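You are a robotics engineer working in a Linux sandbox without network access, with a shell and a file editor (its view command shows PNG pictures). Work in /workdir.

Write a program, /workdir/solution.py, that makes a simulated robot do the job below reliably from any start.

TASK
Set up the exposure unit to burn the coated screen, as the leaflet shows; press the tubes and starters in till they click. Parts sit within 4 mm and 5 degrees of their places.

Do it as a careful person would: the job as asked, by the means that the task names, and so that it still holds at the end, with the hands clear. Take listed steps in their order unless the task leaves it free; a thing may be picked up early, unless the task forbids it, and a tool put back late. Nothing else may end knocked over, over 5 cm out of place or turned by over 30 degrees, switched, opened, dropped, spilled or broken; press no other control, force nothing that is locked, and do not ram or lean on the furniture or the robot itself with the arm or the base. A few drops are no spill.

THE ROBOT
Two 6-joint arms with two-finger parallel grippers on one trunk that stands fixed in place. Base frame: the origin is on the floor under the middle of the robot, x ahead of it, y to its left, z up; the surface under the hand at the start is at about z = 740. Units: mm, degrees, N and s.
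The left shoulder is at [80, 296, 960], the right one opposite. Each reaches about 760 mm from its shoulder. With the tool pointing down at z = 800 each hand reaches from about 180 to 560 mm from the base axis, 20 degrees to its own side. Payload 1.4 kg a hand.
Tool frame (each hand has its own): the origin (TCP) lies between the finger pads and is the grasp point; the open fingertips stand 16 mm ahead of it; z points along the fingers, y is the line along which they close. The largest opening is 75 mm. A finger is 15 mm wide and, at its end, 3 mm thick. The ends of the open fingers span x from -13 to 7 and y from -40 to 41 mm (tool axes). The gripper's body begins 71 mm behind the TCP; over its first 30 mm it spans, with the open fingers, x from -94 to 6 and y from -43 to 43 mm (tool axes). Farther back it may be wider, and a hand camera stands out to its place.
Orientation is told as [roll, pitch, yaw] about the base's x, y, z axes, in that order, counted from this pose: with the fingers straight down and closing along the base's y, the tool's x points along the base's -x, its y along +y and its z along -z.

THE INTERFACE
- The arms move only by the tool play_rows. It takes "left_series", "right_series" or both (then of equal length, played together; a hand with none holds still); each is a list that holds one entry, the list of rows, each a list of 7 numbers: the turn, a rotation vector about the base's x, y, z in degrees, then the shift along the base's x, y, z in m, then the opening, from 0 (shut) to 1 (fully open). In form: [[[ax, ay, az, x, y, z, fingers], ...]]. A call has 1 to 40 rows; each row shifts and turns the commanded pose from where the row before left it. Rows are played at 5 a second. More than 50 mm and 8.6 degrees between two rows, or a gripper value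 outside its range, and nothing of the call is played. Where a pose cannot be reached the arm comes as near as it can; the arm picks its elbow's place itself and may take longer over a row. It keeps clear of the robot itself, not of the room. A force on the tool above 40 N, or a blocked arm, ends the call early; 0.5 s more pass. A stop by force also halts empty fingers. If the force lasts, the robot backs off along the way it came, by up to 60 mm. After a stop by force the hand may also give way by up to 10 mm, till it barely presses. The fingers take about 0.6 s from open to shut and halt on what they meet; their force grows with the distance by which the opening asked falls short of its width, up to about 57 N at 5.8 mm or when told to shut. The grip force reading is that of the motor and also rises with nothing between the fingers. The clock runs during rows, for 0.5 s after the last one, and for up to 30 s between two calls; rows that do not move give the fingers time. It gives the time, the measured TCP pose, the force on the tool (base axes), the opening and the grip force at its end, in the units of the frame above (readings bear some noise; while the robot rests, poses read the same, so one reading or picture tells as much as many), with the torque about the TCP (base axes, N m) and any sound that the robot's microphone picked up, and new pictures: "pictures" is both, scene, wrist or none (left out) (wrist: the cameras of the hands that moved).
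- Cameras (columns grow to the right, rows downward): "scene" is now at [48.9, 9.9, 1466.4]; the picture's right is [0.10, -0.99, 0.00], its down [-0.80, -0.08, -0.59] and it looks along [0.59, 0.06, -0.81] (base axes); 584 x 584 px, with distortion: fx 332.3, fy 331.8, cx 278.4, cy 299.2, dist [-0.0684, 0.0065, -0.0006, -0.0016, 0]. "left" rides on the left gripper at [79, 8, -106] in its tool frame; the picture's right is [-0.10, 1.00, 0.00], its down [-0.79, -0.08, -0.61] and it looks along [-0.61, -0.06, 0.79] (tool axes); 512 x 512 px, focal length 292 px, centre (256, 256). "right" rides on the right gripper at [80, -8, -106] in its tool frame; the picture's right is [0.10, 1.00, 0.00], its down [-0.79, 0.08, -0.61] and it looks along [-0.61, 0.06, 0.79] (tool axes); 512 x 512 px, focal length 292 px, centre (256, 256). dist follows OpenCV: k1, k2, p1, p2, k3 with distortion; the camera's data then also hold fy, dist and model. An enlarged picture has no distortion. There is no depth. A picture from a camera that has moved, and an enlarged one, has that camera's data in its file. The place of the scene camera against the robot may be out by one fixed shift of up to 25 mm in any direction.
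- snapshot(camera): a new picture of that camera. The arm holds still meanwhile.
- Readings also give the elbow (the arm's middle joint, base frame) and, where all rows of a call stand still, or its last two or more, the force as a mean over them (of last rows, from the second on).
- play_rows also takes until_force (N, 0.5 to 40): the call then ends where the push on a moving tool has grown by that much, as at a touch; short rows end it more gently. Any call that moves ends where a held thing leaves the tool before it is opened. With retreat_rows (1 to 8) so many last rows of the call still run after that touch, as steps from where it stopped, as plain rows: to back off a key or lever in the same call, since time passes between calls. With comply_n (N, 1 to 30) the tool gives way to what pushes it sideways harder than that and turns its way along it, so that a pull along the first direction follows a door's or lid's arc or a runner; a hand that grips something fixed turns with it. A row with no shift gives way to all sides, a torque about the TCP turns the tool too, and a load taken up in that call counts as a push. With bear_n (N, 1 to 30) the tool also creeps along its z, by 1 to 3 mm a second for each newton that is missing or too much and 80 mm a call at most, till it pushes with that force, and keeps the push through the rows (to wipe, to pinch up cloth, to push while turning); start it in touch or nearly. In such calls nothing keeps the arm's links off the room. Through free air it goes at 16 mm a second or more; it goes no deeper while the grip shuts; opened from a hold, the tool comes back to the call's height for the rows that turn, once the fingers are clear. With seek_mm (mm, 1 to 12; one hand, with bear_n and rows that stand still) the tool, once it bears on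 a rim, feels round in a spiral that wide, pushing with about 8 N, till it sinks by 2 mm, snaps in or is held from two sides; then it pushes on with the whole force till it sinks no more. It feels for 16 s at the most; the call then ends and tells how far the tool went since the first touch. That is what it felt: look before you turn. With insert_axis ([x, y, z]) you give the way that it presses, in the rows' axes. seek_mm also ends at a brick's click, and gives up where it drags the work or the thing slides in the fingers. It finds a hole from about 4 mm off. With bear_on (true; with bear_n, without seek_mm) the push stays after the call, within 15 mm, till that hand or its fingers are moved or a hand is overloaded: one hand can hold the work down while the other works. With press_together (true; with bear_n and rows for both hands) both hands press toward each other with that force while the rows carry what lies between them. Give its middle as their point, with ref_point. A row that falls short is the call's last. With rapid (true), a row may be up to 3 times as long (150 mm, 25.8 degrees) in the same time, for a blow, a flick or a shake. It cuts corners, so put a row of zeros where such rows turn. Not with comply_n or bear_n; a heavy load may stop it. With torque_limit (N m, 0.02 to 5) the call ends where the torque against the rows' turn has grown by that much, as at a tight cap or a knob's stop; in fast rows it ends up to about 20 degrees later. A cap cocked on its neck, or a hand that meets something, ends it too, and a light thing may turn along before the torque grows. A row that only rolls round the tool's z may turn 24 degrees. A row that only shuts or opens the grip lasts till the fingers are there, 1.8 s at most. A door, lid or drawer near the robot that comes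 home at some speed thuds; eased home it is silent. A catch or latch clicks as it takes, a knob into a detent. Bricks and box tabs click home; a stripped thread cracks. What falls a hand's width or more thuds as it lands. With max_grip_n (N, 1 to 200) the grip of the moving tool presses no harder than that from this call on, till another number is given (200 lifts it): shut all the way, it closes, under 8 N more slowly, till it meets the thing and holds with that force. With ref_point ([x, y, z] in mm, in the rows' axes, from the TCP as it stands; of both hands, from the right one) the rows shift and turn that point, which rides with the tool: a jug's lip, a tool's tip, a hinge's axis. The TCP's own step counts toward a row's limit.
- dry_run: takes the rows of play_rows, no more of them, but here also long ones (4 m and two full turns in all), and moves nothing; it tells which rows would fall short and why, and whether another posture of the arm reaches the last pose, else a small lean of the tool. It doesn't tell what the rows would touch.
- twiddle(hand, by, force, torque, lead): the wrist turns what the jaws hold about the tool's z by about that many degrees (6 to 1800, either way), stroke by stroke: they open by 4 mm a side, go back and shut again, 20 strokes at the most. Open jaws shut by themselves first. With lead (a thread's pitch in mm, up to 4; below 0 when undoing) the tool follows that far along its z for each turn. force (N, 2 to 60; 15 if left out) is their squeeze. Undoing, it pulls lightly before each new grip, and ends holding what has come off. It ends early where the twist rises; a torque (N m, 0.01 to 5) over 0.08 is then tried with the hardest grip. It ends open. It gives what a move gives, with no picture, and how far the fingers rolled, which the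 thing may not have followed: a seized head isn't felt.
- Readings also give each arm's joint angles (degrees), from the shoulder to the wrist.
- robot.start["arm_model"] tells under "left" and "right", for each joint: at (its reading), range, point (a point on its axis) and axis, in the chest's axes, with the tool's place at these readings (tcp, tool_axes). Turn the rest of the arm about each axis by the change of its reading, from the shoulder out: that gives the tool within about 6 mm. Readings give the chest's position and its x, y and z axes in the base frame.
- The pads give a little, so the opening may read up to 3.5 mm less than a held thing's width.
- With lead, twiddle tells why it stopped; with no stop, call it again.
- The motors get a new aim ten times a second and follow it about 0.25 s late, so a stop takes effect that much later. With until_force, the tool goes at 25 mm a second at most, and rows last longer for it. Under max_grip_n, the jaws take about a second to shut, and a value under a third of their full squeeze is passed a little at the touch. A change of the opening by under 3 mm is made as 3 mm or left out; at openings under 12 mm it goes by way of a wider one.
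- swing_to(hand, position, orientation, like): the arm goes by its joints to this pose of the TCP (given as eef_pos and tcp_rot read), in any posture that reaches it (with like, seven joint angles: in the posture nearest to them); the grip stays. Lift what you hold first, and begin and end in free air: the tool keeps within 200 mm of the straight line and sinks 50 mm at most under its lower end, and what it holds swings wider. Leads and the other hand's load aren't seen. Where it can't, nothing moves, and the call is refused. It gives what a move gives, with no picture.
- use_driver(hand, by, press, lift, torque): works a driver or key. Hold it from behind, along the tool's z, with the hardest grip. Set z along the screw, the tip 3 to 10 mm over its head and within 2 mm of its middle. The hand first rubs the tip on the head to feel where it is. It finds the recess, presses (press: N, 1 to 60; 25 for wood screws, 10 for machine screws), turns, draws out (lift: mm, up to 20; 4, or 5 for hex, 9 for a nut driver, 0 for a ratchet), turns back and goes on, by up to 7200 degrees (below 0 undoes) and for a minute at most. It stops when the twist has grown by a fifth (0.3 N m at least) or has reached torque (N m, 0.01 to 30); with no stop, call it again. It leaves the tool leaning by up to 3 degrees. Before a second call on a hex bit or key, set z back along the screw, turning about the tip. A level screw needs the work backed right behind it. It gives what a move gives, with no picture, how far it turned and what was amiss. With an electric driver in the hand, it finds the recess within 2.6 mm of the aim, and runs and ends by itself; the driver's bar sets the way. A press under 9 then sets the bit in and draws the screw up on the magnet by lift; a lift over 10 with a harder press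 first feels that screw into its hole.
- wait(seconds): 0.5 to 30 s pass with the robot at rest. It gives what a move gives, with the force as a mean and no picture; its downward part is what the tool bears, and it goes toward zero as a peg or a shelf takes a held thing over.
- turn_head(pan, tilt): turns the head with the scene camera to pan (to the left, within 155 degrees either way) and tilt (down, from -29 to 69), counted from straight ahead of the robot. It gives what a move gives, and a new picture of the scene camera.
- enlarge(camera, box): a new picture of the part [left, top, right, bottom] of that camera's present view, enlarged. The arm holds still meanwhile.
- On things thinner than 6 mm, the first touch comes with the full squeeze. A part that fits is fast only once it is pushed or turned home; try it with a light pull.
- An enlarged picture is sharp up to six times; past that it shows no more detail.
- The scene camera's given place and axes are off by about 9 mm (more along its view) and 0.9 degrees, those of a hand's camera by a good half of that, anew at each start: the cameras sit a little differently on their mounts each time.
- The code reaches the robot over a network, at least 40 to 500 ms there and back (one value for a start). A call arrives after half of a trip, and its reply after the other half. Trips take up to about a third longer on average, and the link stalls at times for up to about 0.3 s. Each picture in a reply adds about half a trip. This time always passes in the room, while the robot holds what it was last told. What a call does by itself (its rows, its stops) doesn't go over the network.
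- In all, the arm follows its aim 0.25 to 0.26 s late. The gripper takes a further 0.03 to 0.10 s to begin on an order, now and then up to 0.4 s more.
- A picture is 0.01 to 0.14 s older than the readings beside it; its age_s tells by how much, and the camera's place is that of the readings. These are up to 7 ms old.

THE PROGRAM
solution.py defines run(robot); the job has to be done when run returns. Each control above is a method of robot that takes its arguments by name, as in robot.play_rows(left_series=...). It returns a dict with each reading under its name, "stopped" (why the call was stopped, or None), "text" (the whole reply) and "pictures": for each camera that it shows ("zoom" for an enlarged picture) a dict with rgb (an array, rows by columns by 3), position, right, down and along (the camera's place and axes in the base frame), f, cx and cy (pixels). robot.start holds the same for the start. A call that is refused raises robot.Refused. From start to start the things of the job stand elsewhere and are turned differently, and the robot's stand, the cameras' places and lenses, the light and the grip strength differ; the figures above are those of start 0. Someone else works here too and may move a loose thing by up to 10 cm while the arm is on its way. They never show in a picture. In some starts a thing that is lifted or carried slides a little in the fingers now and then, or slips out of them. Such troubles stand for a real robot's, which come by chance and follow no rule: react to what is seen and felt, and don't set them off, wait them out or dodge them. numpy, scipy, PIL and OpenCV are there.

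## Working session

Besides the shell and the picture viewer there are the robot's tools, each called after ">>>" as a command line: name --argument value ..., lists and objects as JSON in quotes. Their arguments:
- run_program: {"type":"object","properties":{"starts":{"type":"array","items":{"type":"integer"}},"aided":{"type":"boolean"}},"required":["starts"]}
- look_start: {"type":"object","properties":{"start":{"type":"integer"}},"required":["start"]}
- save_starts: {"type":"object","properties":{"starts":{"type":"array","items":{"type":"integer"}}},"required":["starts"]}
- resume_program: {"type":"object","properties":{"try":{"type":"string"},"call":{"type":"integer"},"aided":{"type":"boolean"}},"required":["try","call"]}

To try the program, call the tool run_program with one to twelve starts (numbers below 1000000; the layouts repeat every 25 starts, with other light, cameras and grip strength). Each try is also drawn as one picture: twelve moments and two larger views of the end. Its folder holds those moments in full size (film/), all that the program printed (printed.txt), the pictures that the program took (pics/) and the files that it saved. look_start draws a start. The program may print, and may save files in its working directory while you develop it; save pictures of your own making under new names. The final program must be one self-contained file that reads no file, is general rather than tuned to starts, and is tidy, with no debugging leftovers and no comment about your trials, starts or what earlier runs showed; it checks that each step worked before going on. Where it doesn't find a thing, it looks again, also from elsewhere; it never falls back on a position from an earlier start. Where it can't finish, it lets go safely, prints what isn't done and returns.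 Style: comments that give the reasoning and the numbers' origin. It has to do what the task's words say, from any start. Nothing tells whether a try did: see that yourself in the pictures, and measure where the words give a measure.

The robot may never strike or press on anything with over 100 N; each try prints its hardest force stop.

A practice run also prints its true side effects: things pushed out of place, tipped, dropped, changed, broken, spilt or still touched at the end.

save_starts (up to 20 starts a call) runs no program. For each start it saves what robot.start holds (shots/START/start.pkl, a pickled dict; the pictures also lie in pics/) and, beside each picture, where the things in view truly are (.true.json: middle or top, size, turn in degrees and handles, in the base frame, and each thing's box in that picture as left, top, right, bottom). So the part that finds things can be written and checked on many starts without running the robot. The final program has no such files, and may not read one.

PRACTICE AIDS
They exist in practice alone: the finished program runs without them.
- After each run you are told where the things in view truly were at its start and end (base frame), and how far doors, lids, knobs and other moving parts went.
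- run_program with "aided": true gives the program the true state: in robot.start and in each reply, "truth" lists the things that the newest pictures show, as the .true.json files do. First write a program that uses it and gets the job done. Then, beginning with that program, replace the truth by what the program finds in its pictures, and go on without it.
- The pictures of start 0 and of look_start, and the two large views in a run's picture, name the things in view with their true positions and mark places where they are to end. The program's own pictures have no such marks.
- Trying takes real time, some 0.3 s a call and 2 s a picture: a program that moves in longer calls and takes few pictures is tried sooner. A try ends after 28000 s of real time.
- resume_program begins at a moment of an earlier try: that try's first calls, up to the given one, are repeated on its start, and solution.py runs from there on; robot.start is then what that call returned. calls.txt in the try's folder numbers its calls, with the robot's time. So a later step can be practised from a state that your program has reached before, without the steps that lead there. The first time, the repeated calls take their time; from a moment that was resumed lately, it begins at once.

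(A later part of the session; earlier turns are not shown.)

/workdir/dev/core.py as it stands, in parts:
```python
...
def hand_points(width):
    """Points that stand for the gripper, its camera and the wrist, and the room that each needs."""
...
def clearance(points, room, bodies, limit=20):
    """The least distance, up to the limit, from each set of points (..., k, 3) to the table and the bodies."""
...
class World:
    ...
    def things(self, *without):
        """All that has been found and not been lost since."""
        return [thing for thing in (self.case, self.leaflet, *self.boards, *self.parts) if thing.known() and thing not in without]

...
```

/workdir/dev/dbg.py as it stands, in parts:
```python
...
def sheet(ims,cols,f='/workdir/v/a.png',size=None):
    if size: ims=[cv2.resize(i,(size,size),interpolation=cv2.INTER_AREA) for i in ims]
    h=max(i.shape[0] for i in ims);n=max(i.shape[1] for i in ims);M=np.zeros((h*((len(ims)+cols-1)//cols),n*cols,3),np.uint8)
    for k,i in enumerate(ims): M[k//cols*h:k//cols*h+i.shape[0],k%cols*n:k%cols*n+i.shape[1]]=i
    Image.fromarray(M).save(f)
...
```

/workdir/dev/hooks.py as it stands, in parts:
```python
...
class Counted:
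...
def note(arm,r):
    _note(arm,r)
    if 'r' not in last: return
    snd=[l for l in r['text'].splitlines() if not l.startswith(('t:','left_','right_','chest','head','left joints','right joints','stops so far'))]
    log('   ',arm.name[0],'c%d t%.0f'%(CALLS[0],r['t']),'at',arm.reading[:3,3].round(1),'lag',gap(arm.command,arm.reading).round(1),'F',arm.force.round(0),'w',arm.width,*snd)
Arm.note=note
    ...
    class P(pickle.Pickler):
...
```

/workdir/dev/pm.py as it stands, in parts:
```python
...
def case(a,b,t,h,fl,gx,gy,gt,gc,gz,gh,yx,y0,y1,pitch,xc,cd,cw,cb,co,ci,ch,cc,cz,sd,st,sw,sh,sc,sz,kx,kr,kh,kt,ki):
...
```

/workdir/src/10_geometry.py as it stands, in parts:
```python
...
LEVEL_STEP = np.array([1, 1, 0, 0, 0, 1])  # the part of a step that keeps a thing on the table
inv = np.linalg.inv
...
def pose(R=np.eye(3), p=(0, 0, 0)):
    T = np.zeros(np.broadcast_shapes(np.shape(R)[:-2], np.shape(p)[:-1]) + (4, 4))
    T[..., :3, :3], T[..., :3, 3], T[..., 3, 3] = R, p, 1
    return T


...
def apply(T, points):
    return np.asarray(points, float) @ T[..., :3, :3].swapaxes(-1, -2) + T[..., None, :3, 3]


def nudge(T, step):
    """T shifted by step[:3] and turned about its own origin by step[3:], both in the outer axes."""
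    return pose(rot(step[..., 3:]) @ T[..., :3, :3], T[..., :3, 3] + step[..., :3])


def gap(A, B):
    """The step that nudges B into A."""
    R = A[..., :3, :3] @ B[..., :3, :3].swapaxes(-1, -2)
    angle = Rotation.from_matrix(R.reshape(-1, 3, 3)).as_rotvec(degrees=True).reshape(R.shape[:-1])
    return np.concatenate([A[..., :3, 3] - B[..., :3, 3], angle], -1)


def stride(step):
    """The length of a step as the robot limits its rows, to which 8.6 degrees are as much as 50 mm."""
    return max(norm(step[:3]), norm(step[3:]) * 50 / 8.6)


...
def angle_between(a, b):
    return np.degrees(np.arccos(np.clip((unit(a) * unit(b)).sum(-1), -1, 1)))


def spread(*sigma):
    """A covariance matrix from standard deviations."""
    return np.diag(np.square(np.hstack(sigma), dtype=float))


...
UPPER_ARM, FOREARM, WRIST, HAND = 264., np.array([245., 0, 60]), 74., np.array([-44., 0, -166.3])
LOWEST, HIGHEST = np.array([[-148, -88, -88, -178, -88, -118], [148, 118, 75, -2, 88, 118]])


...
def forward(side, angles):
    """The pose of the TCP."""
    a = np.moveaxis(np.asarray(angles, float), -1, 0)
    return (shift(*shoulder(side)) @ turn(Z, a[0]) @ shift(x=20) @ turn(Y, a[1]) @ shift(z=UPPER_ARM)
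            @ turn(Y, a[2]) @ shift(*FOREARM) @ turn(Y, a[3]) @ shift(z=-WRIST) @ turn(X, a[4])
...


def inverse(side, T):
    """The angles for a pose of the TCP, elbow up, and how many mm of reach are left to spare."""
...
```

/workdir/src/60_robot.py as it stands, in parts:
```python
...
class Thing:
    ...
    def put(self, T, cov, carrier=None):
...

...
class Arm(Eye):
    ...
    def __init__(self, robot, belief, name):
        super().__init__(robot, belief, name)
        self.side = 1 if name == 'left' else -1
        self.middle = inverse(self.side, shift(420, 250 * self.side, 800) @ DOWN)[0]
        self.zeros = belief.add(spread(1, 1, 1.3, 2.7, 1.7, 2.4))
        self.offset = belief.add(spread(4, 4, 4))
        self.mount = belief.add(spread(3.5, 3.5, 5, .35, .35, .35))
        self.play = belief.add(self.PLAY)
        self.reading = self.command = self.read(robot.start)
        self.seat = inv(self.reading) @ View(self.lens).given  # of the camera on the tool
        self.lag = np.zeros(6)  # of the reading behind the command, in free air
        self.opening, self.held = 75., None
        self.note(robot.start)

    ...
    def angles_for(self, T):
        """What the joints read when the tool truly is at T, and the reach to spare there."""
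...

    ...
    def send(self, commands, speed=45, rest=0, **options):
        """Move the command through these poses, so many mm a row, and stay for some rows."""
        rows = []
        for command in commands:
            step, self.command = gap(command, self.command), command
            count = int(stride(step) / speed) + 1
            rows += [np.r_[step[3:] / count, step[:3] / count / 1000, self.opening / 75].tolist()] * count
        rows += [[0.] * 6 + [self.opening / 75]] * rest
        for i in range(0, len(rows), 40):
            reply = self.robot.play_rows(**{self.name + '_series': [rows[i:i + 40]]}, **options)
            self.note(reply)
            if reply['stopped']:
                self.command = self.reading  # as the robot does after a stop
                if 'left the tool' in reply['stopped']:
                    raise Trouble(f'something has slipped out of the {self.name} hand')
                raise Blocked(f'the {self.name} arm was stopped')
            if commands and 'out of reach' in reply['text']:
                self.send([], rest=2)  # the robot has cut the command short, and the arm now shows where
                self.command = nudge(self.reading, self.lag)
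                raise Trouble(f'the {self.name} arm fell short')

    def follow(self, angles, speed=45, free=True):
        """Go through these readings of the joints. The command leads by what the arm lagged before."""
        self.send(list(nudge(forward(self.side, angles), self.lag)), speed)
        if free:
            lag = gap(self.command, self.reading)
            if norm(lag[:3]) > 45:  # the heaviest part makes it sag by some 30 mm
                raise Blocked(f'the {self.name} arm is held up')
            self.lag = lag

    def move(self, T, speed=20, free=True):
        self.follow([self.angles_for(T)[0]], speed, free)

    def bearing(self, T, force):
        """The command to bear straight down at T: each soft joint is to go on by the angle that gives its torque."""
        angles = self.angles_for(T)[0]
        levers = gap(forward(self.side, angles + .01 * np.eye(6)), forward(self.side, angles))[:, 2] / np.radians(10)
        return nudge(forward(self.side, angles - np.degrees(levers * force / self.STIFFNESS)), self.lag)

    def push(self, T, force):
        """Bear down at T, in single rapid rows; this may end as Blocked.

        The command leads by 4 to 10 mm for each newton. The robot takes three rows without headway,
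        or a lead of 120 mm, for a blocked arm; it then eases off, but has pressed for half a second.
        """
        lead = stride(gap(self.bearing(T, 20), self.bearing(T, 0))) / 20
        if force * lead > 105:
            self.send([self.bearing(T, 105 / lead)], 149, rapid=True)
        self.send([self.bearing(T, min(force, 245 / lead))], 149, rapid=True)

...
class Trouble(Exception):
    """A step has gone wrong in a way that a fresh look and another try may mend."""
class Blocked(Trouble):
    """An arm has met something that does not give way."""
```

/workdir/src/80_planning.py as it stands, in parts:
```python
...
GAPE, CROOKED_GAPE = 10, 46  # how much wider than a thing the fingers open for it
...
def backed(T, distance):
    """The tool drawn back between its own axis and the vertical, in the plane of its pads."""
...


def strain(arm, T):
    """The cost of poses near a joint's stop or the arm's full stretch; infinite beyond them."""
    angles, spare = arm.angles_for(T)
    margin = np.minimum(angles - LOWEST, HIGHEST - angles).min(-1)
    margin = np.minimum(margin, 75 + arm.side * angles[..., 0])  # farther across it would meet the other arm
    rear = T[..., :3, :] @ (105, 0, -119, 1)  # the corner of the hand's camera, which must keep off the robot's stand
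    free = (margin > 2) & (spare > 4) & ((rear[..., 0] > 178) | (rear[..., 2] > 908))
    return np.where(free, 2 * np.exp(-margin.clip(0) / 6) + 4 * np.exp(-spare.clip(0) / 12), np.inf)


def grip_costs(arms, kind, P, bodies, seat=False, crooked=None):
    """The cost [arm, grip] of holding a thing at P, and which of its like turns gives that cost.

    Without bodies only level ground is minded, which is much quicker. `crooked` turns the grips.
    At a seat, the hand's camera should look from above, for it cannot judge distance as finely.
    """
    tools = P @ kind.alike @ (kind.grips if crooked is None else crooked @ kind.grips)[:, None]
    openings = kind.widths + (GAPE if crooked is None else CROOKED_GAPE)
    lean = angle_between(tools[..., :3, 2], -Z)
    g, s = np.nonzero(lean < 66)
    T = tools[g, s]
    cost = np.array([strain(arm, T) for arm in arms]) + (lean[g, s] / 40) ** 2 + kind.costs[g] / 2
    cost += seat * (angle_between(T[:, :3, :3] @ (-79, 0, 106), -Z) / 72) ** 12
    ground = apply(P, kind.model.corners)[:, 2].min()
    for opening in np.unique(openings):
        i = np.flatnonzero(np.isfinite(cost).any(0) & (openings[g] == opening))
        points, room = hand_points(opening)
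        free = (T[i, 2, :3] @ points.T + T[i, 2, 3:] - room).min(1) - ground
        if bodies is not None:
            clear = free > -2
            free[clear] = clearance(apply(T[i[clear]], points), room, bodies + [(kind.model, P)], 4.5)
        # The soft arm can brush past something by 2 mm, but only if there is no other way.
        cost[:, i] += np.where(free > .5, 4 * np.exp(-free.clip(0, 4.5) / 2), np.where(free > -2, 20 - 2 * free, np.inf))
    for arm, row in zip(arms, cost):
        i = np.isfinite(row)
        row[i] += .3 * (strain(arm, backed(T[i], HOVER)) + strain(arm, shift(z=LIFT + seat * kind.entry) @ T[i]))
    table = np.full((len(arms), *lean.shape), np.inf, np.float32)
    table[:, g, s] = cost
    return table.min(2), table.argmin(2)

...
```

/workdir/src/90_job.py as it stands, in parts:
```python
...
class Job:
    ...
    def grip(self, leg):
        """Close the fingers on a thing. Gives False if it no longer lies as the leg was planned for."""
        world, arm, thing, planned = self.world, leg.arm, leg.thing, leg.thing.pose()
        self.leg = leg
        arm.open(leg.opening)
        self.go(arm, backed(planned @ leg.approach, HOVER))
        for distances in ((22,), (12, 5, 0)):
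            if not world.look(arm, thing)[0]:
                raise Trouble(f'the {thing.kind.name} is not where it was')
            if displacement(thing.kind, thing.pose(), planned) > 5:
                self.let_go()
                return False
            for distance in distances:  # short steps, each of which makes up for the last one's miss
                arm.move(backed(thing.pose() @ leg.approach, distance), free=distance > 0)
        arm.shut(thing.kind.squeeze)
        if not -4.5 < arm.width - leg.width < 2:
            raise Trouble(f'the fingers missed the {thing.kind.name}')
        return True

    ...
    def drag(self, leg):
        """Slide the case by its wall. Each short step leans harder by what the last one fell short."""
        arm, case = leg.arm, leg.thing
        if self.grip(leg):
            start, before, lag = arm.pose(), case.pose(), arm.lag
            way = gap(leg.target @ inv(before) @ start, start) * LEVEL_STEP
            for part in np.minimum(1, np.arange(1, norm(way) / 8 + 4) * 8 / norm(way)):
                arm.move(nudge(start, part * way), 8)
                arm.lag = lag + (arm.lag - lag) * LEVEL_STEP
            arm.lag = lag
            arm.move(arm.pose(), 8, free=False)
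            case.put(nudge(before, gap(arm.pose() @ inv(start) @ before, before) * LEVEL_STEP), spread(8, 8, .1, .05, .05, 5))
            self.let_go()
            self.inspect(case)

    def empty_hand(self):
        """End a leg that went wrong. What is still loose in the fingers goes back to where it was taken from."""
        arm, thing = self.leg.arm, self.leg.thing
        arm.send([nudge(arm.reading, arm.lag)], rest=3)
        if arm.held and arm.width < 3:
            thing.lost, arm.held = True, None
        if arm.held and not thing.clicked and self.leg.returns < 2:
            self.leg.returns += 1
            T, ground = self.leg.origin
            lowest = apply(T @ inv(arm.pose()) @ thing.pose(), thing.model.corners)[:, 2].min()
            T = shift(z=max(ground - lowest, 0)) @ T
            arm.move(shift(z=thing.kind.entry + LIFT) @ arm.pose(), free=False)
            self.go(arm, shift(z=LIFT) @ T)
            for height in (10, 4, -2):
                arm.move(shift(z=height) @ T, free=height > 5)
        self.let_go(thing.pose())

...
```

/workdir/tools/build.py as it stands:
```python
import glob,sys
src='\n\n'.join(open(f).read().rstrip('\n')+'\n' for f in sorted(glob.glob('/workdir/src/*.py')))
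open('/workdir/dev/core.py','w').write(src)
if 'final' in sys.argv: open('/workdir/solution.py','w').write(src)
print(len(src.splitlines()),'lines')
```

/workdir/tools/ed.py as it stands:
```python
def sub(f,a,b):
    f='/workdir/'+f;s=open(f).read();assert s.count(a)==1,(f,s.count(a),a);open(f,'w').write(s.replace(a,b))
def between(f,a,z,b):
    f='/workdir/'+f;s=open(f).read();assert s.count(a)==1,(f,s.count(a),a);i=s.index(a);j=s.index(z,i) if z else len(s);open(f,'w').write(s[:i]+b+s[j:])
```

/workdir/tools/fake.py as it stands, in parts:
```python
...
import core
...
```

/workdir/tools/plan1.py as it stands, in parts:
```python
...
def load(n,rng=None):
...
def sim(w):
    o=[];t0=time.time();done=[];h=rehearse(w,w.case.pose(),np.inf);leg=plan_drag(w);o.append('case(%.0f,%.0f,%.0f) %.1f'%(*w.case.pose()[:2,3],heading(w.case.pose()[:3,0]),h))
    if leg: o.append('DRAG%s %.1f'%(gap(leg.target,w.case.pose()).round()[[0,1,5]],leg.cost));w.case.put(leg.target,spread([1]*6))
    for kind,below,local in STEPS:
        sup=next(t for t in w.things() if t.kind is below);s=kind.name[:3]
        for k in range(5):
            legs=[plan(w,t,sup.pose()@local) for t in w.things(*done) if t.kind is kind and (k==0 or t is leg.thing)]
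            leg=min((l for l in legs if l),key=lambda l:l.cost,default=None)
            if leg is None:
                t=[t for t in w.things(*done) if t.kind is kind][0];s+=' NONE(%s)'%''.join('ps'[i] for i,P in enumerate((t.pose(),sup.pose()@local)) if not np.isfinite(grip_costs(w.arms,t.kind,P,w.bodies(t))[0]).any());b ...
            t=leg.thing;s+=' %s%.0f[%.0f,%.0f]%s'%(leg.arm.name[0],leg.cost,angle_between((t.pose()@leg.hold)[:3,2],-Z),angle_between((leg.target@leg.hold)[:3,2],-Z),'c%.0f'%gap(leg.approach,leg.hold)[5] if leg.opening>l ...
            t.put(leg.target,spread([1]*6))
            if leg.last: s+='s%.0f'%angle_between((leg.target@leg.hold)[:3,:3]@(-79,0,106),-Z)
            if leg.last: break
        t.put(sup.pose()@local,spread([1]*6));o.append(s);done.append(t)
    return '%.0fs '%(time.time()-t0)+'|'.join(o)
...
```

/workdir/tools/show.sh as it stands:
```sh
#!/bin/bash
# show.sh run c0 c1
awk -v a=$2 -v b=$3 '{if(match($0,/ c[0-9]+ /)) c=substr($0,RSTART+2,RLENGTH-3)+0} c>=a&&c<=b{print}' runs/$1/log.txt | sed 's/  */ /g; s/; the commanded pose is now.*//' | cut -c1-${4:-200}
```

```bash
cd /workdir && (tools/show.sh 025_start12 405 414; tools/show.sh 025_start7 730 735;  tools/show.sh 017_start1 586 594) | grep -v '^<<\|^ displ\|^ miss\|^!!\|look.* case' | sed 's/ t[0-9]* at//' | cut -c1-135; cat dev/dbg.py | head -30; sed -n 1,223p src/40_vision.py
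```

```text
 l c405 [699. 350.3 780.8] lag [ 8.5 0.8 14.4 -1.7 -2.1 -0.3] F [-4. 0. 1.] w 30.9
 l c406 [699. 349.4 780.7] lag [ 8.5 1.7 14.5 -1.5 -2.1 -0. ] F [-3. 0. 1.] w 21.8
>> lift c406 02:38:57
 l c407 [692.1 350.4 783.3] lag [14. 0.5 33.2 -1.8 -3.6 -0.1] F [-7. -1. -1.] w 21.8
 l c408 [686. 348. 791.2] lag [27.2 1.8 54.8 -0.8 -7.6 -0.5] F [-7. -1. -4.] w 21.8
>> empty_hand c408 02:39:02
 l c409 [685.3 347.1 791.1] lag [14.7 1.4 33.3 -1.6 -4. -0.1] F [ 3. 0. -3.] w 21.8
 l c410 [672.6 343.2 802.8] lag [26.8 4.4 52.6 -0.8 -7.6 0. ] F [ 6. 1. -6.] w 21.8
 l c411 [686.6 345.6 793.2] lag [26.6 4. 42.7 -0.1 -7.5 -0.9] F [ 5. 1. -4.] w 21.8
>> empty_hand c411 02:39:08
 l c412 [685. 344.1 793.8] lag [15.6 2. 32.6 -1.5 -4.2 -0.1] F [-1. -0. -3.] w 21.8
 l c413 [672.7 340.3 805.4] lag [26.4 4.3 52.7 -0.7 -7.9 0. ] F [-10. -1. -4.] w 21.8
 l c414 [685.8 344.3 793.6] lag [27.4 5.1 42.3 0.2 -7.7 -0.9] F [-3. -1. -2.] w 21.8
>> empty_hand c414 02:39:15
 r c730 [510.7 138. 771.2] lag [15.9 7.7 36.9 -0.4 0.4 -0.4] F [-6. -6. -2.] w 33.2
 r c731 [511.3 139.2 789.3] lag [19.9 12.2 49.2 1.1 -0.9 -0.3] F [10. 8. -6.] w 33.2
>> empty_hand c731 02:47:34
 r c732 [508.3 134.5 784.4] lag [18.9 12.4 41.8 0.6 -0.6 -0.3] F [ 1. -0. -4.] w 33.2
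 r c733 [504.7 131.4 820.5] lag [19.1 10.5 39.1 0.6 -0.6 -0.5] F [ 3. 2. -2.] w 33.2
 r c734 [508.5 136.2 783.9] lag [22.7 15.2 44.3 1.4 -1.3 -0.3] F [-0. 0. -2.] w 33.2
>> empty_hand c734 02:47:39
 r c735 [502.6 130.4 776.5] lag [21.8 13.5 44.3 1. -0.8 -0.3] F [ 3. 2. -3.] w 33.2
 r c587 [363.2 180.7 790.8] lag [ 3. 1.5 6.1 1.5 -0.6 -0.4] F [1. 2. 0.] w 46.2
 r c588 [362.5 181.8 781.5] lag [ 3.3 1.8 7.9 1.6 -0.7 -0.3] F [-4. -7. 1.] w 46.2
 r c589 [364.8 185.8 782.5] lag [ 1.7 -0.6 3.9 0.9 -0.1 -0.5] F [1. 2. 0.] w 46.2
 r c590 [364.5 185.2 781.2] lag [ 2. -0. 5.2 1.2 -0.2 -0.4] F [-1. -2. 2.] w 35.3
>> lift c590 01:19:40
 r c591 [358.4 177.2 783.6] lag [ 9.2 9.6 27.6 3.8 -1.9 -0.3] F [ 2. 2. -5.] w 35.3
 r c592 [369.4 191.8 829.6] lag [ 4. 2.5 11.2 1.7 -0.5 -0.3] F [-0. 0. -0.] w 0.0 stopped in row 2 (right hand): the held thing left th
>> empty_hand c592 01:19:43
 r c593 [369.4 191.8 829.7] lag [ 0. 0. -0.1 0. 0. 0. ] F [-0. 0. 0.] w 0.0
>> let_go c593 01:19:43
 r c594 [369.6 191.7 829.7] lag [-0.2 0.1 -0.1 0. 0.1 0.2] F [1. 0. 0.] w 46.2
from core import *
import pickle,time,json
from PIL import Image
np.set_printoptions(precision=2,suppress=True,linewidth=170)
def draw(view,items,zoom=1,text='',gamma=.75):
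    """items: (model, M, others)"""
    im=cv2.resize((255*(view.rgb/255.)**gamma).astype(np.uint8),None,fx=zoom,fy=zoom,interpolation=cv2.INTER_CUBIC)
    for model,M,others in items:
        if not len(model.edges): continue
        P,n,pairs,w=view.samples(model,M,others,5)
        if not len(P): continue
        u=view.pixel(apply(M,P));s,pl=view.peaks(u,n,pairs,3);like=(s*np.exp(-.5*(pl/1.2)**2)).max(1)
        for q,l in zip(u,like): cv2.circle(im,tuple(int(x*16) for x in((q+.5)*zoom-.5)),16,(0,255,0) if l>.4 else (255,0,0),-1,shift=4)
    cv2.putText(im,text,(5,20),0,.6,(255,255,0),2)
    return im
def sheet(ims,cols,f='/workdir/v/a.png',size=None):
    if size: ims=[cv2.resize(i,(size,size),interpolation=cv2.INTER_AREA) for i in ims]
    h=max(i.shape[0] for i in ims);n=max(i.shape[1] for i in ims);M=np.zeros((h*((len(ims)+cols-1)//cols),n*cols,3),np.uint8)
    for k,i in enumerate(ims): M[k//cols*h:k//cols*h+i.shape[0],k%cols*n:k%cols*n+i.shape[1]]=i
    Image.fromarray(M).save(f)
def readpose(r,h): return pose(Rotation.from_euler('xyz',r[h+'_tcp_rot'],degrees=True).as_matrix()@DOWN[:3,:3],r[h+'_eef_pos'])
STARTS=[0,1,2,3,4,5,7,8,11,12,13,14]
# ------------------------------------------------------------------------------------------------
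# Vision: a model's pose in a camera's frame is found by laying its edges on those of the picture.
# ------------------------------------------------------------------------------------------------

def tone(rgb):
    """Log brightness, log red over green and log green over blue; 12 levels calm the dark pixels."""
    return np.log(np.asarray(rgb, np.float32) + 12) @ np.float32([[1 / 3, 1, 0], [1 / 3, -1, 1], [1 / 3, 0, -1]])


# For each pair of materials: the step of tone that their edge should show, in units of its spread.
# Where that is under 1.3 the step may have either sign, and any change of brightness will do.
_TONES = tone([colour for colour, _, _ in MATERIALS.values()])
_VARIANCES = np.square([(brightness, .07 * hue, .1 * hue) for _, brightness, hue in MATERIALS.values()])
STEP_SPREAD = np.sqrt(_VARIANCES[:, None] + _VARIANCES[None])
STEP = (_TONES[:, None] - _TONES[None]) / STEP_SPREAD
CONTRAST = norm(STEP, axis=2)
SIGNED = CONTRAST > 1.3
DIRECTIONS = 24  # into which edges are sorted for the coarse search


def sorted_direction(normals):
    return np.round(heading(normals) * DIRECTIONS / 360).astype(int) % DIRECTIONS


class View:
    """A picture without distortion. `given` is the camera's pose as the robot tells it."""

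    def __init__(self, picture):
        self.rgb, self.f, self.size = picture['rgb'], picture['f'], np.array(picture['rgb'].shape[1::-1])
        self.centre = np.array([picture['cx'], picture['cy']]) - .5  # pixels' middles at whole numbers
        if 'dist' in picture:
            lens, ideal = (np.array([[self.f, 0, self.centre[0]], [0, fy, self.centre[1]], [0, 0, 1]])
                           for fy in (picture['fy'], self.f))
            self.rgb = cv2.undistort(self.rgb, lens, np.array(picture['dist'], float), None, ideal)
        self.smooth = cv2.GaussianBlur(self.rgb.astype(np.float32), (0, 0), .8)
        u, _, v = np.linalg.svd(np.c_[picture['right'], picture['down'], picture['along']])
        self.given = pose(u @ v, picture['position'])
        self.maps = {}

    def pixel(self, points):
        return self.centre + self.f * points[..., :2] / np.maximum(points[..., 2:], 1)

    def ray(self, pixels):
        return unit(np.c_[(pixels - self.centre) / self.f, np.ones(len(pixels))])

    def linearise(self, M, points):
        """The pixels of a model's points at pose M, and how they move as M is nudged."""
        arms = points @ M[:3, :3].T
        seen = arms + M[:3, 3]
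        moves = np.concatenate([np.broadcast_to(np.eye(3), (len(points), 3, 3)),
                                np.radians(1) * np.cross(np.eye(3), arms[:, None])], 1)
        slopes = (moves[..., :2] - moves[..., 2:] * (seen[:, :2] / seen[:, 2:])[:, None]) / seen[:, 2, None, None]
        return self.pixel(seen), self.f * slopes.transpose(0, 2, 1)

    def samples(self, model, M, others, spacing):
        """Points on the model's visible edges, some pixels apart, with what lies on either side."""
        eye = inv(M)[:3, 3]
        facing = np.einsum('ekj,ej->ek', model.normals, eye - model.edges[:, 0]) > 0
        crease = facing.all(1) & (model.normals.prod(1).sum(1) < .75)  # a gentler one does not show
        ends = apply(M, model.edges)
        edge = np.flatnonzero(((facing.sum(1) == 1) | crease) & (ends[..., 2].max(1) > 25))
        lengths = np.minimum(norm(np.diff(self.pixel(ends[edge]), axis=1)[:, 0], axis=1), 1500) / spacing
        counts = np.diff(np.floor(np.r_[0, np.cumsum(lengths)] + .5)).astype(int)
        edge = np.repeat(edge, counts)
        part = (np.arange(len(edge)) - np.repeat(np.cumsum(counts) - counts, counts) + .5) / np.repeat(counts, counts)
        along = model.edges[edge, 1] - model.edges[edge, 0]
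        points = model.edges[edge, 0] + along * part[:, None]
        seen = apply(M, points)
        pixels = self.pixel(seen)
        bodies = [(model, M), *others]
        keep = np.flatnonzero((seen[:, 2] > 25) & (pixels > 3).all(1) & (pixels < self.size - 4).all(1))
        keep = keep[cast(bodies, unit(seen[keep]))[0] > norm(seen[keep], axis=1) - .5]
        edge, along, points, pixels = edge[keep], along[keep], points[keep], pixels[keep]
        normals = unit(self.pixel(apply(M, points + .1 * unit(along))) - pixels + 1e-12)[:, ::-1] * (-1, 1)
        rays = self.ray(np.vstack([pixels + 1.5 * normals, pixels - 1.5 * normals]))
        depth, stuff, faces = cast(bodies, rays)
        outward = rays @ self.given[:3, :3].T
        ground = self.given[:2, 3] + outward[:, :2] * (TABLE - self.given[2, 3]) / np.minimum(outward[:, 2:], -1e-6)
        stuff[np.isinf(depth) & (np.abs(ground - (600, 0)) > (400, 750)).any(1)] = MATERIAL['room']
        # Bare metal looks brown where it mirrors the table, and grey where it mirrors the room.
        rising = (rays - 2 * faces * (rays * faces).sum(1, keepdims=True)) @ self.given[2, :3] > -.1
        for brown, grey in (('mirror', 'steel'), ('cap', 'chrome')):
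            stuff[(stuff == MATERIAL[brown]) & rising] = MATERIAL[grey]
        stuff, faces = stuff.reshape(2, -1), faces.reshape(2, -1, 3)
        keep = (stuff[0] != stuff[1]) | (faces.prod(0).sum(1) < .75)
        # A rounded edge shows a little inside the sharp one, and as a crease it is blurred.
        both, radius = model.normals[edge].sum(1), model.rounding[edge]
        outward = unit(np.cross(along, eye - points))
        outward *= np.sign((outward * both).sum(1, keepdims=True))
        points = points + radius[:, None] * (np.where(crease[edge, None], unit(both), outward) - both)
        weights = np.clip(CONTRAST[stuff[0], stuff[1]] / 3, .2, 1) * np.where(crease[edge] & (radius > 0), .5, 1)
        # Long edges of one direction must not outvote the few that fix a tube's place along itself.
        direction = sorted_direction(normals) % (DIRECTIONS // 2)
        weights *= np.minimum(1, .2 * keep.sum() / np.bincount(direction, keep)[direction].clip(1))
        normals = normals * np.where(stuff[0] < stuff[1], -1, 1)[:, None]
        return points[keep], normals[keep], np.sort(stuff, 0)[::-1, keep], weights[keep]

    def peaks(self, pixels, normals, pairs, reach):
        """How well the picture's edges along each normal suit the pair of materials, and where they lie."""
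        steps = np.arange(-reach - 3, reach + 4)
        lines = pixels[:, None] + steps[:, None] * normals[:, None]
        sideways = normals[:, None, ::-1] * (1.5, -1.5)
        colours = sum(cv2.remap(self.smooth, np.float32(lines + k * sideways), None, cv2.INTER_LINEAR,
                                borderMode=cv2.BORDER_REPLICATE) for k in (-1, 0, 1)) / 3
        slopes = norm(colours[:, 2:] - colours[:, :-2], axis=2)
        before, slope, after = slopes[:, 1:-3], slopes[:, 2:-2], slopes[:, 3:-1]
        peak = (slope >= before) & (slope > after)
        places = steps[3:-3] + peak * .5 * (before - after) / np.minimum(before - 2 * slope + after, -1e-6)
        strength = np.tanh(slope / (colours[:, 3:-3].mean(2) + 25) / .16)  # a step of a sixth is a clear edge
        tones, pairs = tone(colours), tuple(pairs)
        step = (tones[:, 5:-1] - tones[:, 1:-5]) / STEP_SPREAD[pairs][:, None]
        alike = (step * STEP[pairs][:, None]).sum(2) / (norm(step, axis=2) * CONTRAST[pairs][:, None] + 1e-6)
        return peak * strength * np.where(SIGNED[pairs][:, None], np.clip((alike - .15) / .5, 0, 1), 1), places

    def response(self, scale, first, second, direction):
        """A shrunk map, 0 to 1, of the edges between two materials that run in one direction."""
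        key = scale, first, second, direction
        if scale not in self.maps:
            tones = tone(cv2.resize(self.smooth, None, fx=1 / scale, fy=1 / scale, interpolation=cv2.INTER_AREA))
            self.maps[scale] = [cv2.Sobel(tones, -1, dx, 1 - dx) / 4 for dx in (1, 0)]
        pair = first, second
        if key[:3] not in self.maps:
            # Full marks go to 0.4 of the expected step, or to a change of brightness by a quarter.
            gauge = STEP[pair] / STEP_SPREAD[pair] / CONTRAST[pair] ** 2 / .4 if SIGNED[pair] else X / .25
            self.maps[key[:3]] = [slope @ np.float32(gauge) for slope in self.maps[scale]]
        if key not in self.maps:
            dx, dy = self.maps[key[:3]]
            c, s = np.float32([f(direction * 2 * np.pi / DIRECTIONS) for f in (np.cos, np.sin)])
            across = dx * c + dy * s
            sharp = np.clip((across if SIGNED[pair] else np.abs(across)) - 1.2 * np.abs(dy * c - dx * s), 0, 1)
            self.maps[key] = .3 * sharp + .7 * cv2.blur(cv2.dilate(sharp, np.ones((3, 3), np.uint8)), (3, 3))
        return self.maps[key]


class Fit:
    """A pose M in the camera's frame; score is the share of the model's edges that the picture bears out.

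    info and pull are the normal equations of the picture alone, for a step from M.
    """

    def __init__(self, M, score=0., count=0, info=None, pull=None):
        self.M, self.score, self.count, self.info, self.pull = M, score, count, info, pull


def search(view, model, M, root, others, tries=120):
    """Likely poses around M, best first; root @ root.T is the covariance of M.

    Shapes of the outline are drawn at random, and each is slid over the picture as a whole.
    """
    points, normals, pairs, weights = view.samples(model, M, others, 6)
    if len(points) < 12:
        return
    few = np.linspace(0, len(points) - 1, min(len(points), 220)).astype(int)
    points, normals, pairs, weights = points[few], normals[few], pairs[:, few], np.float32(weights[few])
    slopes = view.linearise(M, points)[1] @ root
    slide = slopes.mean(0)
    cov = slide @ slide.T + np.eye(2) / 2
    gain = slide.T @ inv(cov)
    reshape = np.eye(6) - gain @ slide
    bend = np.sqrt((np.einsum('ni,nij->nj', normals, slopes @ reshape) ** 2).sum(1).mean())
    span = 2.7 * np.sqrt(cov.diagonal().max())
    scale = int(np.clip(np.ceil(max(span / 30, bend / 2.5)), 2, 6))
    r = int(min(span / scale + 1, 45))
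    keys, which = np.unique(np.c_[pairs.T, sorted_direction(normals)], axis=0, return_inverse=True)
    maps = np.stack([view.response(scale, *key) for key in keys])
    border, last = 2 * r + 1, np.array(maps.shape[:0:-1])
    padded = np.pad(maps, ((0, 0), (border, border), (border, border)), constant_values=.25)
    windows = sliding_window_view(padded, (border, border), axis=(1, 2))
    slides = np.stack(np.meshgrid(*[np.arange(-r, r + 1) * scale] * 2), -1)
    unlikely = np.einsum('abi,ij,abj->ab', slides, inv(cov), slides)
    random, found = np.random.default_rng(0), []
    tries = int(np.clip(tries * (bend / scale / 2) ** 2, 4, tries))
    for k in range(tries * 3 // 2):
        z = reshape @ random.normal(size=6)
        z = 1.2 * z * (k > 0) if k < tries else found[k % 3][1] + .4 * z  # the last third polish the best
        pixels = view.pixel(apply(nudge(M, root @ z), points))
        cells = np.clip(np.round((pixels + .5) / scale - .5).astype(int), -r - 1, last + r) + r + 1
        scores = np.tensordot(weights / weights.sum(), windows[which.ravel(), cells[:, 1], cells[:, 0]], 1)
        scores = scores - .006 * (unlikely + z @ z)
        best = np.unravel_index(scores.argmax(), scores.shape)
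        found.append((scores[best], z, gain @ slides[best], pixels + slides[best]))
        found.sort(key=lambda entry: -entry[0])
    given = []
    for _, z, extra, pixels in found:
        if all(np.abs(pixels - other).max() > 3 * scale for other in given):
            given.append(pixels)
            z = z + extra
            for _ in range(2):
                now, slopes = view.linearise(nudge(M, root @ z), points)
                A = (slopes @ root).reshape(-1, 6)
                z = z + np.linalg.solve(A.T @ A + np.eye(6) * len(points) * .05, A.T @ (pixels - now).ravel())
            yield nudge(M, root @ z), scale


def refine(view, model, M, expected, root, others, reaches, spacing=5):
    """Pull the model's edges onto the picture's, looking so many pixels to either side."""
    for reach in reaches:
        points, normals, pairs, weights = view.samples(model, M, others, spacing)
        if len(points) < 12:
            return Fit(M)
        start, rows = view.pixel(apply(M, points)), np.arange(len(points))
        strengths, places = view.peaks(start, normals, pairs, reach)
        for tolerance in np.geomspace(reach / 1.6, max(reach / 5, .7), 5):
            pixels, slopes = view.linearise(M, points)
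            slopes = np.einsum('ni,nij->nj', normals, slopes)
            misses = places - ((pixels - start) * normals).sum(1)[:, None]
            likely = strengths * np.exp(-.5 * (misses / tolerance) ** 2)
            best = likely.argmax(1)
            trusted = slopes * (likely[rows, best] * weights / (2 * tolerance) ** 2)[:, None]
            info = trusted.T @ slopes
            pull = trusted.T @ misses[rows, best] + info @ gap(M, expected)
            M = nudge(expected, root @ np.linalg.solve(root.T @ info @ root + np.eye(6), root.T @ pull))
    score = (strengths * np.exp(-.5 * (misses / 1.2) ** 2)).max(1) @ weights / weights.sum()
    return Fit(M, score, len(points), info, pull - info @ gap(M, expected))


def locate(view, model, expected, cov, others=(), starts=3):
    """The best fit of a model that is expected at a pose with that covariance."""
    root = np.linalg.cholesky(cov + 1e-6 * np.eye(6))
    fits = [refine(view, model, M, expected, root, others, (2 * scale + 1, 4), 7)
            for _, (M, scale) in zip(range(starts), search(view, model, expected, root, others))]
    best = max(fits, key=lambda fit: fit.score, default=Fit(expected))
    return refine(view, model, best.M, expected, root, others, (4, 3))
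```

```bash
cd /workdir && rm -rf /tmp/src_025 && cp -r src /tmp/src_025 && cd tools && cat > /tmp/e.py <<'E'
from ed import *
f='src/10_geometry.py'
sub(f,"""LOWEST, HIGHEST = np.array([[-148, -88, -88, -178, -88, -118], [148, 118, 75, -2, 88, 118]])
""","""# The elbow is straight at -76 degrees. Near there it may flip, and friction reads as a huge force.
LOWEST, HIGHEST = np.array([[-148, -88, -63, -178, -88, -118], [148, 118, 75, -2, 88, 118]])
""")
f='src/60_robot.py'
sub(f,"self.lag = np.zeros(6)  # of the reading behind the command, in free air","self.lag = np.zeros(6)  # of the joints behind their command, in free air")
between(f,"""            if reply['stopped']:
""","    def push(self","""            if reply['stopped']:
                self.command = self.reading  # as the robot does after a stop
            elif commands and 'out of reach' in reply['text']:
                self.send([], rest=2)  # the robot has cut the command short, and the arm now shows where
                self.command = self.aim(self.angles)
                raise Trouble(f'the {self.name} arm fell short')
            if self.held and self.width < 3:
                self.held.lost, self.held = True, None
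                raise Trouble(f'something has slipped out of the {self.name} hand')
            if reply['stopped']:
                raise Blocked(f'the {self.name} arm was stopped')

    def aim(self, angles):
        \"\"\"The command for these readings of the joints; it leads by what they lagged before.\"\"\"
        return forward(self.side, np.clip(angles + self.lag, LOWEST + 1, HIGHEST - 1))

    def follow(self, angles, speed=45, free=True):
        self.send(list(self.aim(angles)), speed)
        if free:
            lag = inverse(self.side, self.command)[0] - self.angles
            if np.abs(lag * self.STIFFNESS).max() > np.degrees(7):  # the heaviest part takes 4 N m at full reach
                raise Blocked(f'the {self.name} arm is held up')
            self.lag = lag

    def move(self, T, speed=20, free=True):
        self.follow([self.angles_for(T)[0]], speed, free)

    def bearing(self, T, force):
        \"\"\"The command to bear straight down at T: each soft joint is to go on by the angle that gives its torque.\"\"\"
        angles = self.angles_for(T)[0]
        levers = gap(forward(self.side, angles + .01 * np.eye(6)), forward(self.side, angles))[:, 2] / np.radians(10)
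        return self.aim(angles - np.degrees(levers * force / self.STIFFNESS))

""")
f='src/80_planning.py'
sub(f,"free = (margin > 2) & (spare > 4) &","free = (margin > 2) & (spare > 7) &")
sub(f,"4 * np.exp(-spare.clip(0) / 12)","8 * np.exp(-spare.clip(0) / 12)")
between(f,"    openings = kind.widths + (GAPE","    lean = angle_between(tools","")
sub(f,"cost = np.array([strain(arm, T) for arm in arms]) + (lean[g, s] / 40) ** 2 + kind.costs[g] / 2","cost = (1 + seat) * np.array([strain(arm, T) for arm in arms]) + (lean[g, s] / 40) ** 2 + kind.costs[g] / 2")
between(f,"    for opening in np.unique(openings):","        # The soft arm can brush","""    for width in np.unique(kind.widths):
        i = np.flatnonzero(np.isfinite(cost).any(0) & (kind.widths[g] == width))
        apart, shut = hand_points(width + (GAPE if crooked is None else CROOKED_GAPE)), hand_points(width)
        free = (T[i, 2, :3] @ apart[0].T + T[i, 2, 3:] - apart[1]).min(1) - ground
        for (points, room), near in () if bodies is None else ((apart, bodies + [(kind.model, P)]), (shut, bodies)):
            clear = free > -2
            free[clear] = np.minimum(free[clear], clearance(apply(T[i[clear]], points), room, near, 4.5))
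""")
f='src/90_job.py'
sub(f,"""                arm.move(backed(thing.pose() @ leg.approach, distance), free=distance > 0)
""","""                arm.move(backed(thing.pose() @ leg.approach, distance))
        for _ in range(2):  # friction may hold the hand up, and at their very tips the fingers have no hold
            if gap(arm.pose(), thing.pose() @ leg.approach)[2] > 1:
                arm.move(thing.pose() @ leg.approach)
""")
between(f,"            start, before, lag = arm.pose(), case.pose(), arm.lag","            arm.move(arm.pose(), 8, free=False)","""            start, before, lead = arm.pose(), case.pose(), np.zeros(6)
            way = gap(leg.target @ inv(before) @ start, start) * LEVEL_STEP
            for part in np.minimum(1, np.arange(1, stride(way) / 8 + 4) * 8 / stride(way)):
                arm.move(nudge(start, part * way + lead), 8, free=False)
                lead += part * way - gap(arm.pose(), start) * LEVEL_STEP
""")
between(f,"        arm.send([nudge(arm.reading, arm.lag)], rest=3)","        if arm.held and not thing.clicked","""        arm.send([arm.aim(arm.angles)], rest=3)
""")
E
python /tmp/e.py && cd .. && python tools/build.py && sed -i "s/'lag',gap(arm.command,arm.reading).round(1),/'lag',gap(arm.command,arm.reading)[:3].round(1),(inverse(arm.side,arm.command)[0]-arm.angles).round(1),'sp%.0f'%inverse(arm.side,arm.reading)[1],/" dev/hooks.py && python - <<'E'
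import sys;sys.path.insert(0,'/workdir/tools')
from ed import *
sub('tools/plan1.py',"""            t.put(leg.target,spread([1]*6))
            if leg.last: s+=""","""            s+='{%.0f,%.0f}'%tuple(leg.arm.angles_for(P@leg.hold)[1] for P in (t.pose(),leg.target));t.put(leg.target,spread([1]*6))
            if leg.last: s+=""")
E
cd tools && (python plan1.py 0 1 2 3 4 5 > /tmp/p1.txt & python plan1.py 7 8 11 12 13 14 > /tmp/p2.txt; wait); cat /tmp/p1.txt /tmp/p2.txt | sed 's/|sta [^|]* \([lr][^ |]*\)/|sta \1/g; s/s[0-9]*|/|/g'
```

```text
3 45s case(573,-12,97) inf|DRAG[-40.   0.   0.] 3.8|tub r2[0,15]|tub r2[5,18]|tub r2[0,0]|sta l4[25,25]|sta l2[20,20]|sta l1[10,10]|gla l4[20,20]|fil r3[20,20]|scr l5[20,20]|pad r13[52,60] r3[30,30]|wei l4[35,35]|wei l3[25,25]s62
12 107s case(583,64,24) 8.0|DRAG[-40.   0.   0.] 4.2|tub r3[19,20]|tub r3[24,25]|tub r4[22,25]|sta l6[40,40]|sta l4[35,35]|sta l3[30,30]|gla l25[40,40] l13[50,50] l4[20,20]|fil r13[30,30] r5[30,30]|scr l4[20,20]|pad r23[54,60] r6[40,40]|wei l2[20,20]|wei l3[30,30]s67
13 25s case(457,68,9) 2.1|tub r1[8,10]|tub r2[18,20]|tub r2[19,25]|sta l2[25,25]|sta l2[20,20]|sta l2[20,20]|gla l4[30,30]|fil r9[30,30]c50|scr l3[22,20]|pad r13[33,40]|wei l1[4,5]|wei l5[50,40]s3
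7 57s case(566,-89,-22) 4.7|DRAG[-20.   0.   0.] 3.6|tub r1[9,10]|tub r1[1,15]|tub r2[10,18]|sta r3[30,30]|sta r4[35,35]|sta r5[35,35]|gla l12[40,40] l4[20,20]|fil r19[40,40]c-50 r5[30,30]|scr l8[40,40]|pad r6[39,40]|wei r3[30,30]|wei r7[40,40]s77
11 85s case(627,-7,180) 13.4|DRAG[-80.   0.   0.] 3.1|tub r4[20,25]|tub r3[20,25]|tub r3[23,20]|sta l1[10,10]|sta r1[15,15]|sta r1[10,10]|gla l4[30,30]|fil r18[50,50]c-50 r3[20,20]|scr l3[20,20]|pad r9[38,40]|wei l5[35,35]|wei l2[25,25]s62Traceback (most recent call last):
  File "/tmp/e.py", line 1, in <module>
    from ed import *
ModuleNotFoundError: No module named 'ed'
bash: cd: tools: No such file or directory
```

```bash
cd /workdir && sed -i '1s#.*#import sys;sys.path.insert(0,"/workdir/tools");from ed import *#' /tmp/e.py && python /tmp/e.py && python tools/build.py && sed -i "s/'lag',gap(arm.command,arm.reading).round(1),/'lag',gap(arm.command,arm.reading)[:3].round(1),(inverse(arm.side,arm.command)[0]-arm.angles).round(1),'sp%.0f'%inverse(arm.side,arm.reading)[1],/" dev/hooks.py && python - <<'E'
import sys;sys.path.insert(0,'/workdir/tools')
from ed import *
sub('tools/plan1.py',"""            t.put(leg.target,spread([1]*6))
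            if leg.last: s+=""","""            s+='{%.0f,%.0f}'%tuple(leg.arm.angles_for(P@leg.hold)[1] for P in (t.pose(),leg.target));t.put(leg.target,spread([1]*6))
            if leg.last: s+=""")
E
cd /workdir/tools && (python plan1.py 0 1 2 3 4 5 > /tmp/p1.txt & python plan1.py 7 8 11 12 13 14 > /tmp/p2.txt; wait); cat /tmp/p1.txt /tmp/p2.txt | sed 's/|sta [^|]* \([lr][^ |]*\)/|sta \1/g; s/s[0-9]*|/|/g'
```

```text
1753 lines
0 54s case(482,80,-161) 2.6|tub l6[20,20]{25,121}|tub r6[29,30]{219,48}|tub r10[0,0]{220,119} l5[20,20]{174,52}|sta l1[0,0]{178,111}|sta l1[0,0]{178,87}|sta l1[5,5]{148,60}|gla l2[20,20]{80,140}|fil r8[30,30]c-50{-50,69}|scr l2[10,10]{226,81}|pad r7[34,40]{31,73}|wei l2[20,20]{233,58}|wei l1[5,5]{220,75}s32
1 33s case(474,-16,-15) 2.3|tub r2[1,0]{198,50}|tub r3[9,10]{252,45}|tub r5[19,20]{81,47}|sta r2[25,25]{231,55}|sta r3[30,30]{132,52}|sta l4[30,30]{90,36}|gla l3[10,10]{41,87}|fil r12[10,10]{59,101} r5[30,30]{100,38}|scr l3[10,10]{134,55}|pad r4[29,30]{35,83}|wei l2[20,20]{211,70}|wei l3[30,30]{283,48}s67
2 49s case(492,116,149) 2.3|tub l5[19,20]{32,99}|tub l6[29,30]{39,152}|tub r9[1,0]{66,93} l3[10,10]{106,67}|sta l1[0,0]{132,90}|sta l1[0,0]{132,98}|sta l1[0,0]{222,100}|gla l3[20,20]{44,149}|fil r14[20,20]c-20{-22,20}|scr l2[20,20]{238,88}|pad r13[35,40]{36,53}|wei l2[20,20]{202,52}|wei l1[10,10]{293,81}s47
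3 63s case(573,-12,97) inf|DRAG[-80.  20.  25.] 3.6|tub l6[38,30]{69,48}|tub r10[0,0]{112,134} l5[20,20]{104,52}|tub r2[0,0]{74,45}|sta l1[15,15]{119,74}|sta l1[10,10]{93,78}|sta l1[5,5]{100,77}|gla l4[20,20]{41,122}|fil r4[20,20]{63,58}|scr l3[10,10]{145,52}|pad r13[52,60]{34,209} r3[30,30]{107,74}|wei l3[30,30]{120,47}|wei l2[20,20]{213,68}s57
4 22s case(361,49,-77) 0.9|tub r2[1,0]{186,60}|tub r3[11,10]{245,57}|tub r10[0,0]{251,124} r4[10,10]{205,35}|sta r1[0,0]{219,118}|sta r1[0,0]{186,100}|sta r1[5,5]{120,67}|gla l5[10,10]{24,54}|fil r4[30,30]{37,54}|scr l1[0,0]{156,120}|pad r3[20,20]{65,82}|wei l1[5,5]{201,151}|wei l1[10,10]{122,93}s47
5 25s case(464,-52,-174) 2.2|tub r4[9,10]{218,38}|tub r3[10,10]{265,59}|tub r3[10,10]{134,53}|sta r1[5,5]{139,87}|sta r1[0,0]{137,94}|sta r1[0,0]{183,106}|gla l2[20,20]{83,82}|fil r7[30,30]c-20{-7,161}|scr l2[20,20]{269,55}|pad r4[31,30]{46,121}|wei r2[25,25]{58,72}|wei l10[10,10]{234,149} r4[50,40]{79,107}s3
7 59s case(566,-89,-22) 6.8|DRAG[-40.   0. -12.] 3.7|tub r2[1,0]{158,47}|tub r3[10,10]{121,45}|tub r8[10,10]{66,29}|sta r2[25,25]{189,52}|sta r3[30,30]{135,45}|sta r5[35,35]{148,39}|gla l12[40,40]{45,46} l4[20,20]{42,54}|fil r21[40,40]c-50{-75,255} r8[30,30]{55,26}|scr l7[40,40]{261,42}|pad r7[39,40]{42,73}|wei r4[30,30]{32,83}|wei l7[5,5]{58,117} r2[25,25]{155,50}s62
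8 49s case(416,87,-122) 1.8|tub r4[23,20]{265,58}|tub l4[10,10]{39,116}|tub r5[20,20]{336,41}|sta r1[5,5]{207,67}|sta r1[10,10]{169,81}|sta r1[10,10]{128,70}|gla l3[0,0]{79,107}|fil r4[20,20]{35,64}|scr l1[0,0]{128,151}|pad r4[30,30]{126,80}|wei l1[5,5]{223,104}|wei l1[5,5]{229,102}s32
11 88s case(627,-7,180) 17.8|DRAG[-100.    0.    0.] 3.8|tub r8[33,30]{95,29}|tub r7[30,30]{61,57}|tub r5[20,20]{158,44}|sta l1[10,10]{138,62}|sta r1[15,15]{130,64}|sta r1[10,10]{128,69}|gla l5[30,30]{23,94}|fil r18[50,50]c-50{-106,280} r3[20,20]{128,48}|scr l3[20,20]{160,47}|pad r8[38,40]{37,33}|wei l4[35,35]{171,37}|wei l2[25,25]{186,54}s62
12 86s case(583,64,24) 11.8|DRAG[-20.   0.   0.] 7.6|tub r6[29,30]{166,56}|tub r6[30,30]{59,47}|tub r8[29,30]{38,34}|sta l9[45,45]{123,33}|sta l6[40,40]{191,48}|sta l4[35,35]{130,51}|gla l45[50,50]{40,54} l14[50,50]{35,80} l4[30,30]{62,69}|fil r18[30,30]{27,28} r8[40,40]{51,55}|scr l6[20,20]{70,31}|pad r22[54,60]{38,105} l5[30,30]{153,29}|wei l3[30,30]{143,63}|wei l4[35,35]{246,40}s72
13 17s case(457,68,9) 2.2|tub r3[8,10]{123,57}|tub r4[18,20]{172,47}|tub r5[19,20]{219,36}|sta l3[30,30]{102,51}|sta l2[25,25]{65,63}|sta l2[20,20]{64,70}|gla l4[30,30]{38,191}|fil r11[40,40]c35{-51,47}|scr l3[22,20]{109,50}|pad r13[33,40]{30,114}|wei l1[4,5]{119,83}|wei l5[50,40]{198,78}s3
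14 38s case(532,58,-141) 6.0|DRAG[-20.   0. -12.] 3.8|tub r8[30,30]{120,33}|tub r7[30,30]{310,45}|tub r7[30,30]{87,53}|sta l1[5,5]{86,86}|sta l1[10,10]{188,58}|sta r1[15,15]{198,60}|gla l13[50,50]{21,64} l2[10,10]{59,58}|fil r10[40,40]c-50{-47,133}|scr l2[10,10]{81,51}|pad r14[40,40]{41,162} r6[30,30]{141,30}|wei l2[25,25]{180,48}|wei l2[20,20]{261,56}s57
```

```bash
cd /workdir/tools && cat > lay2.py <<'E'
from plan1 import *
ims=[]
for n in map(int,sys.argv[1:]):
    w=load(n);im=np.full((330,600,3),255,np.uint8)
    px=lambda P:np.int32(np.c_[300-P[:,1]/2,440-P[:,0]/2])
    for t in (*w.boards,*w.things(*w.boards)):
        cv2.polylines(im,[cv2.convexHull(px(apply(t.pose(),t.model.corners)))],True,(0,0,255) if t is w.case else (150,150,150) if t in w.boards else (0,0,0),1)
    cv2.line(im,(0,int(440-w.edge/2)),(600,int(440-w.edge/2)),(255,0,0));cv2.putText(im,str(n),(5,20),0,.6,(255,0,0),2);ims.append(im)
sheet(ims,2)
E
python lay2.py 3 7 11 12 14 1
```

```text
(no output)
```

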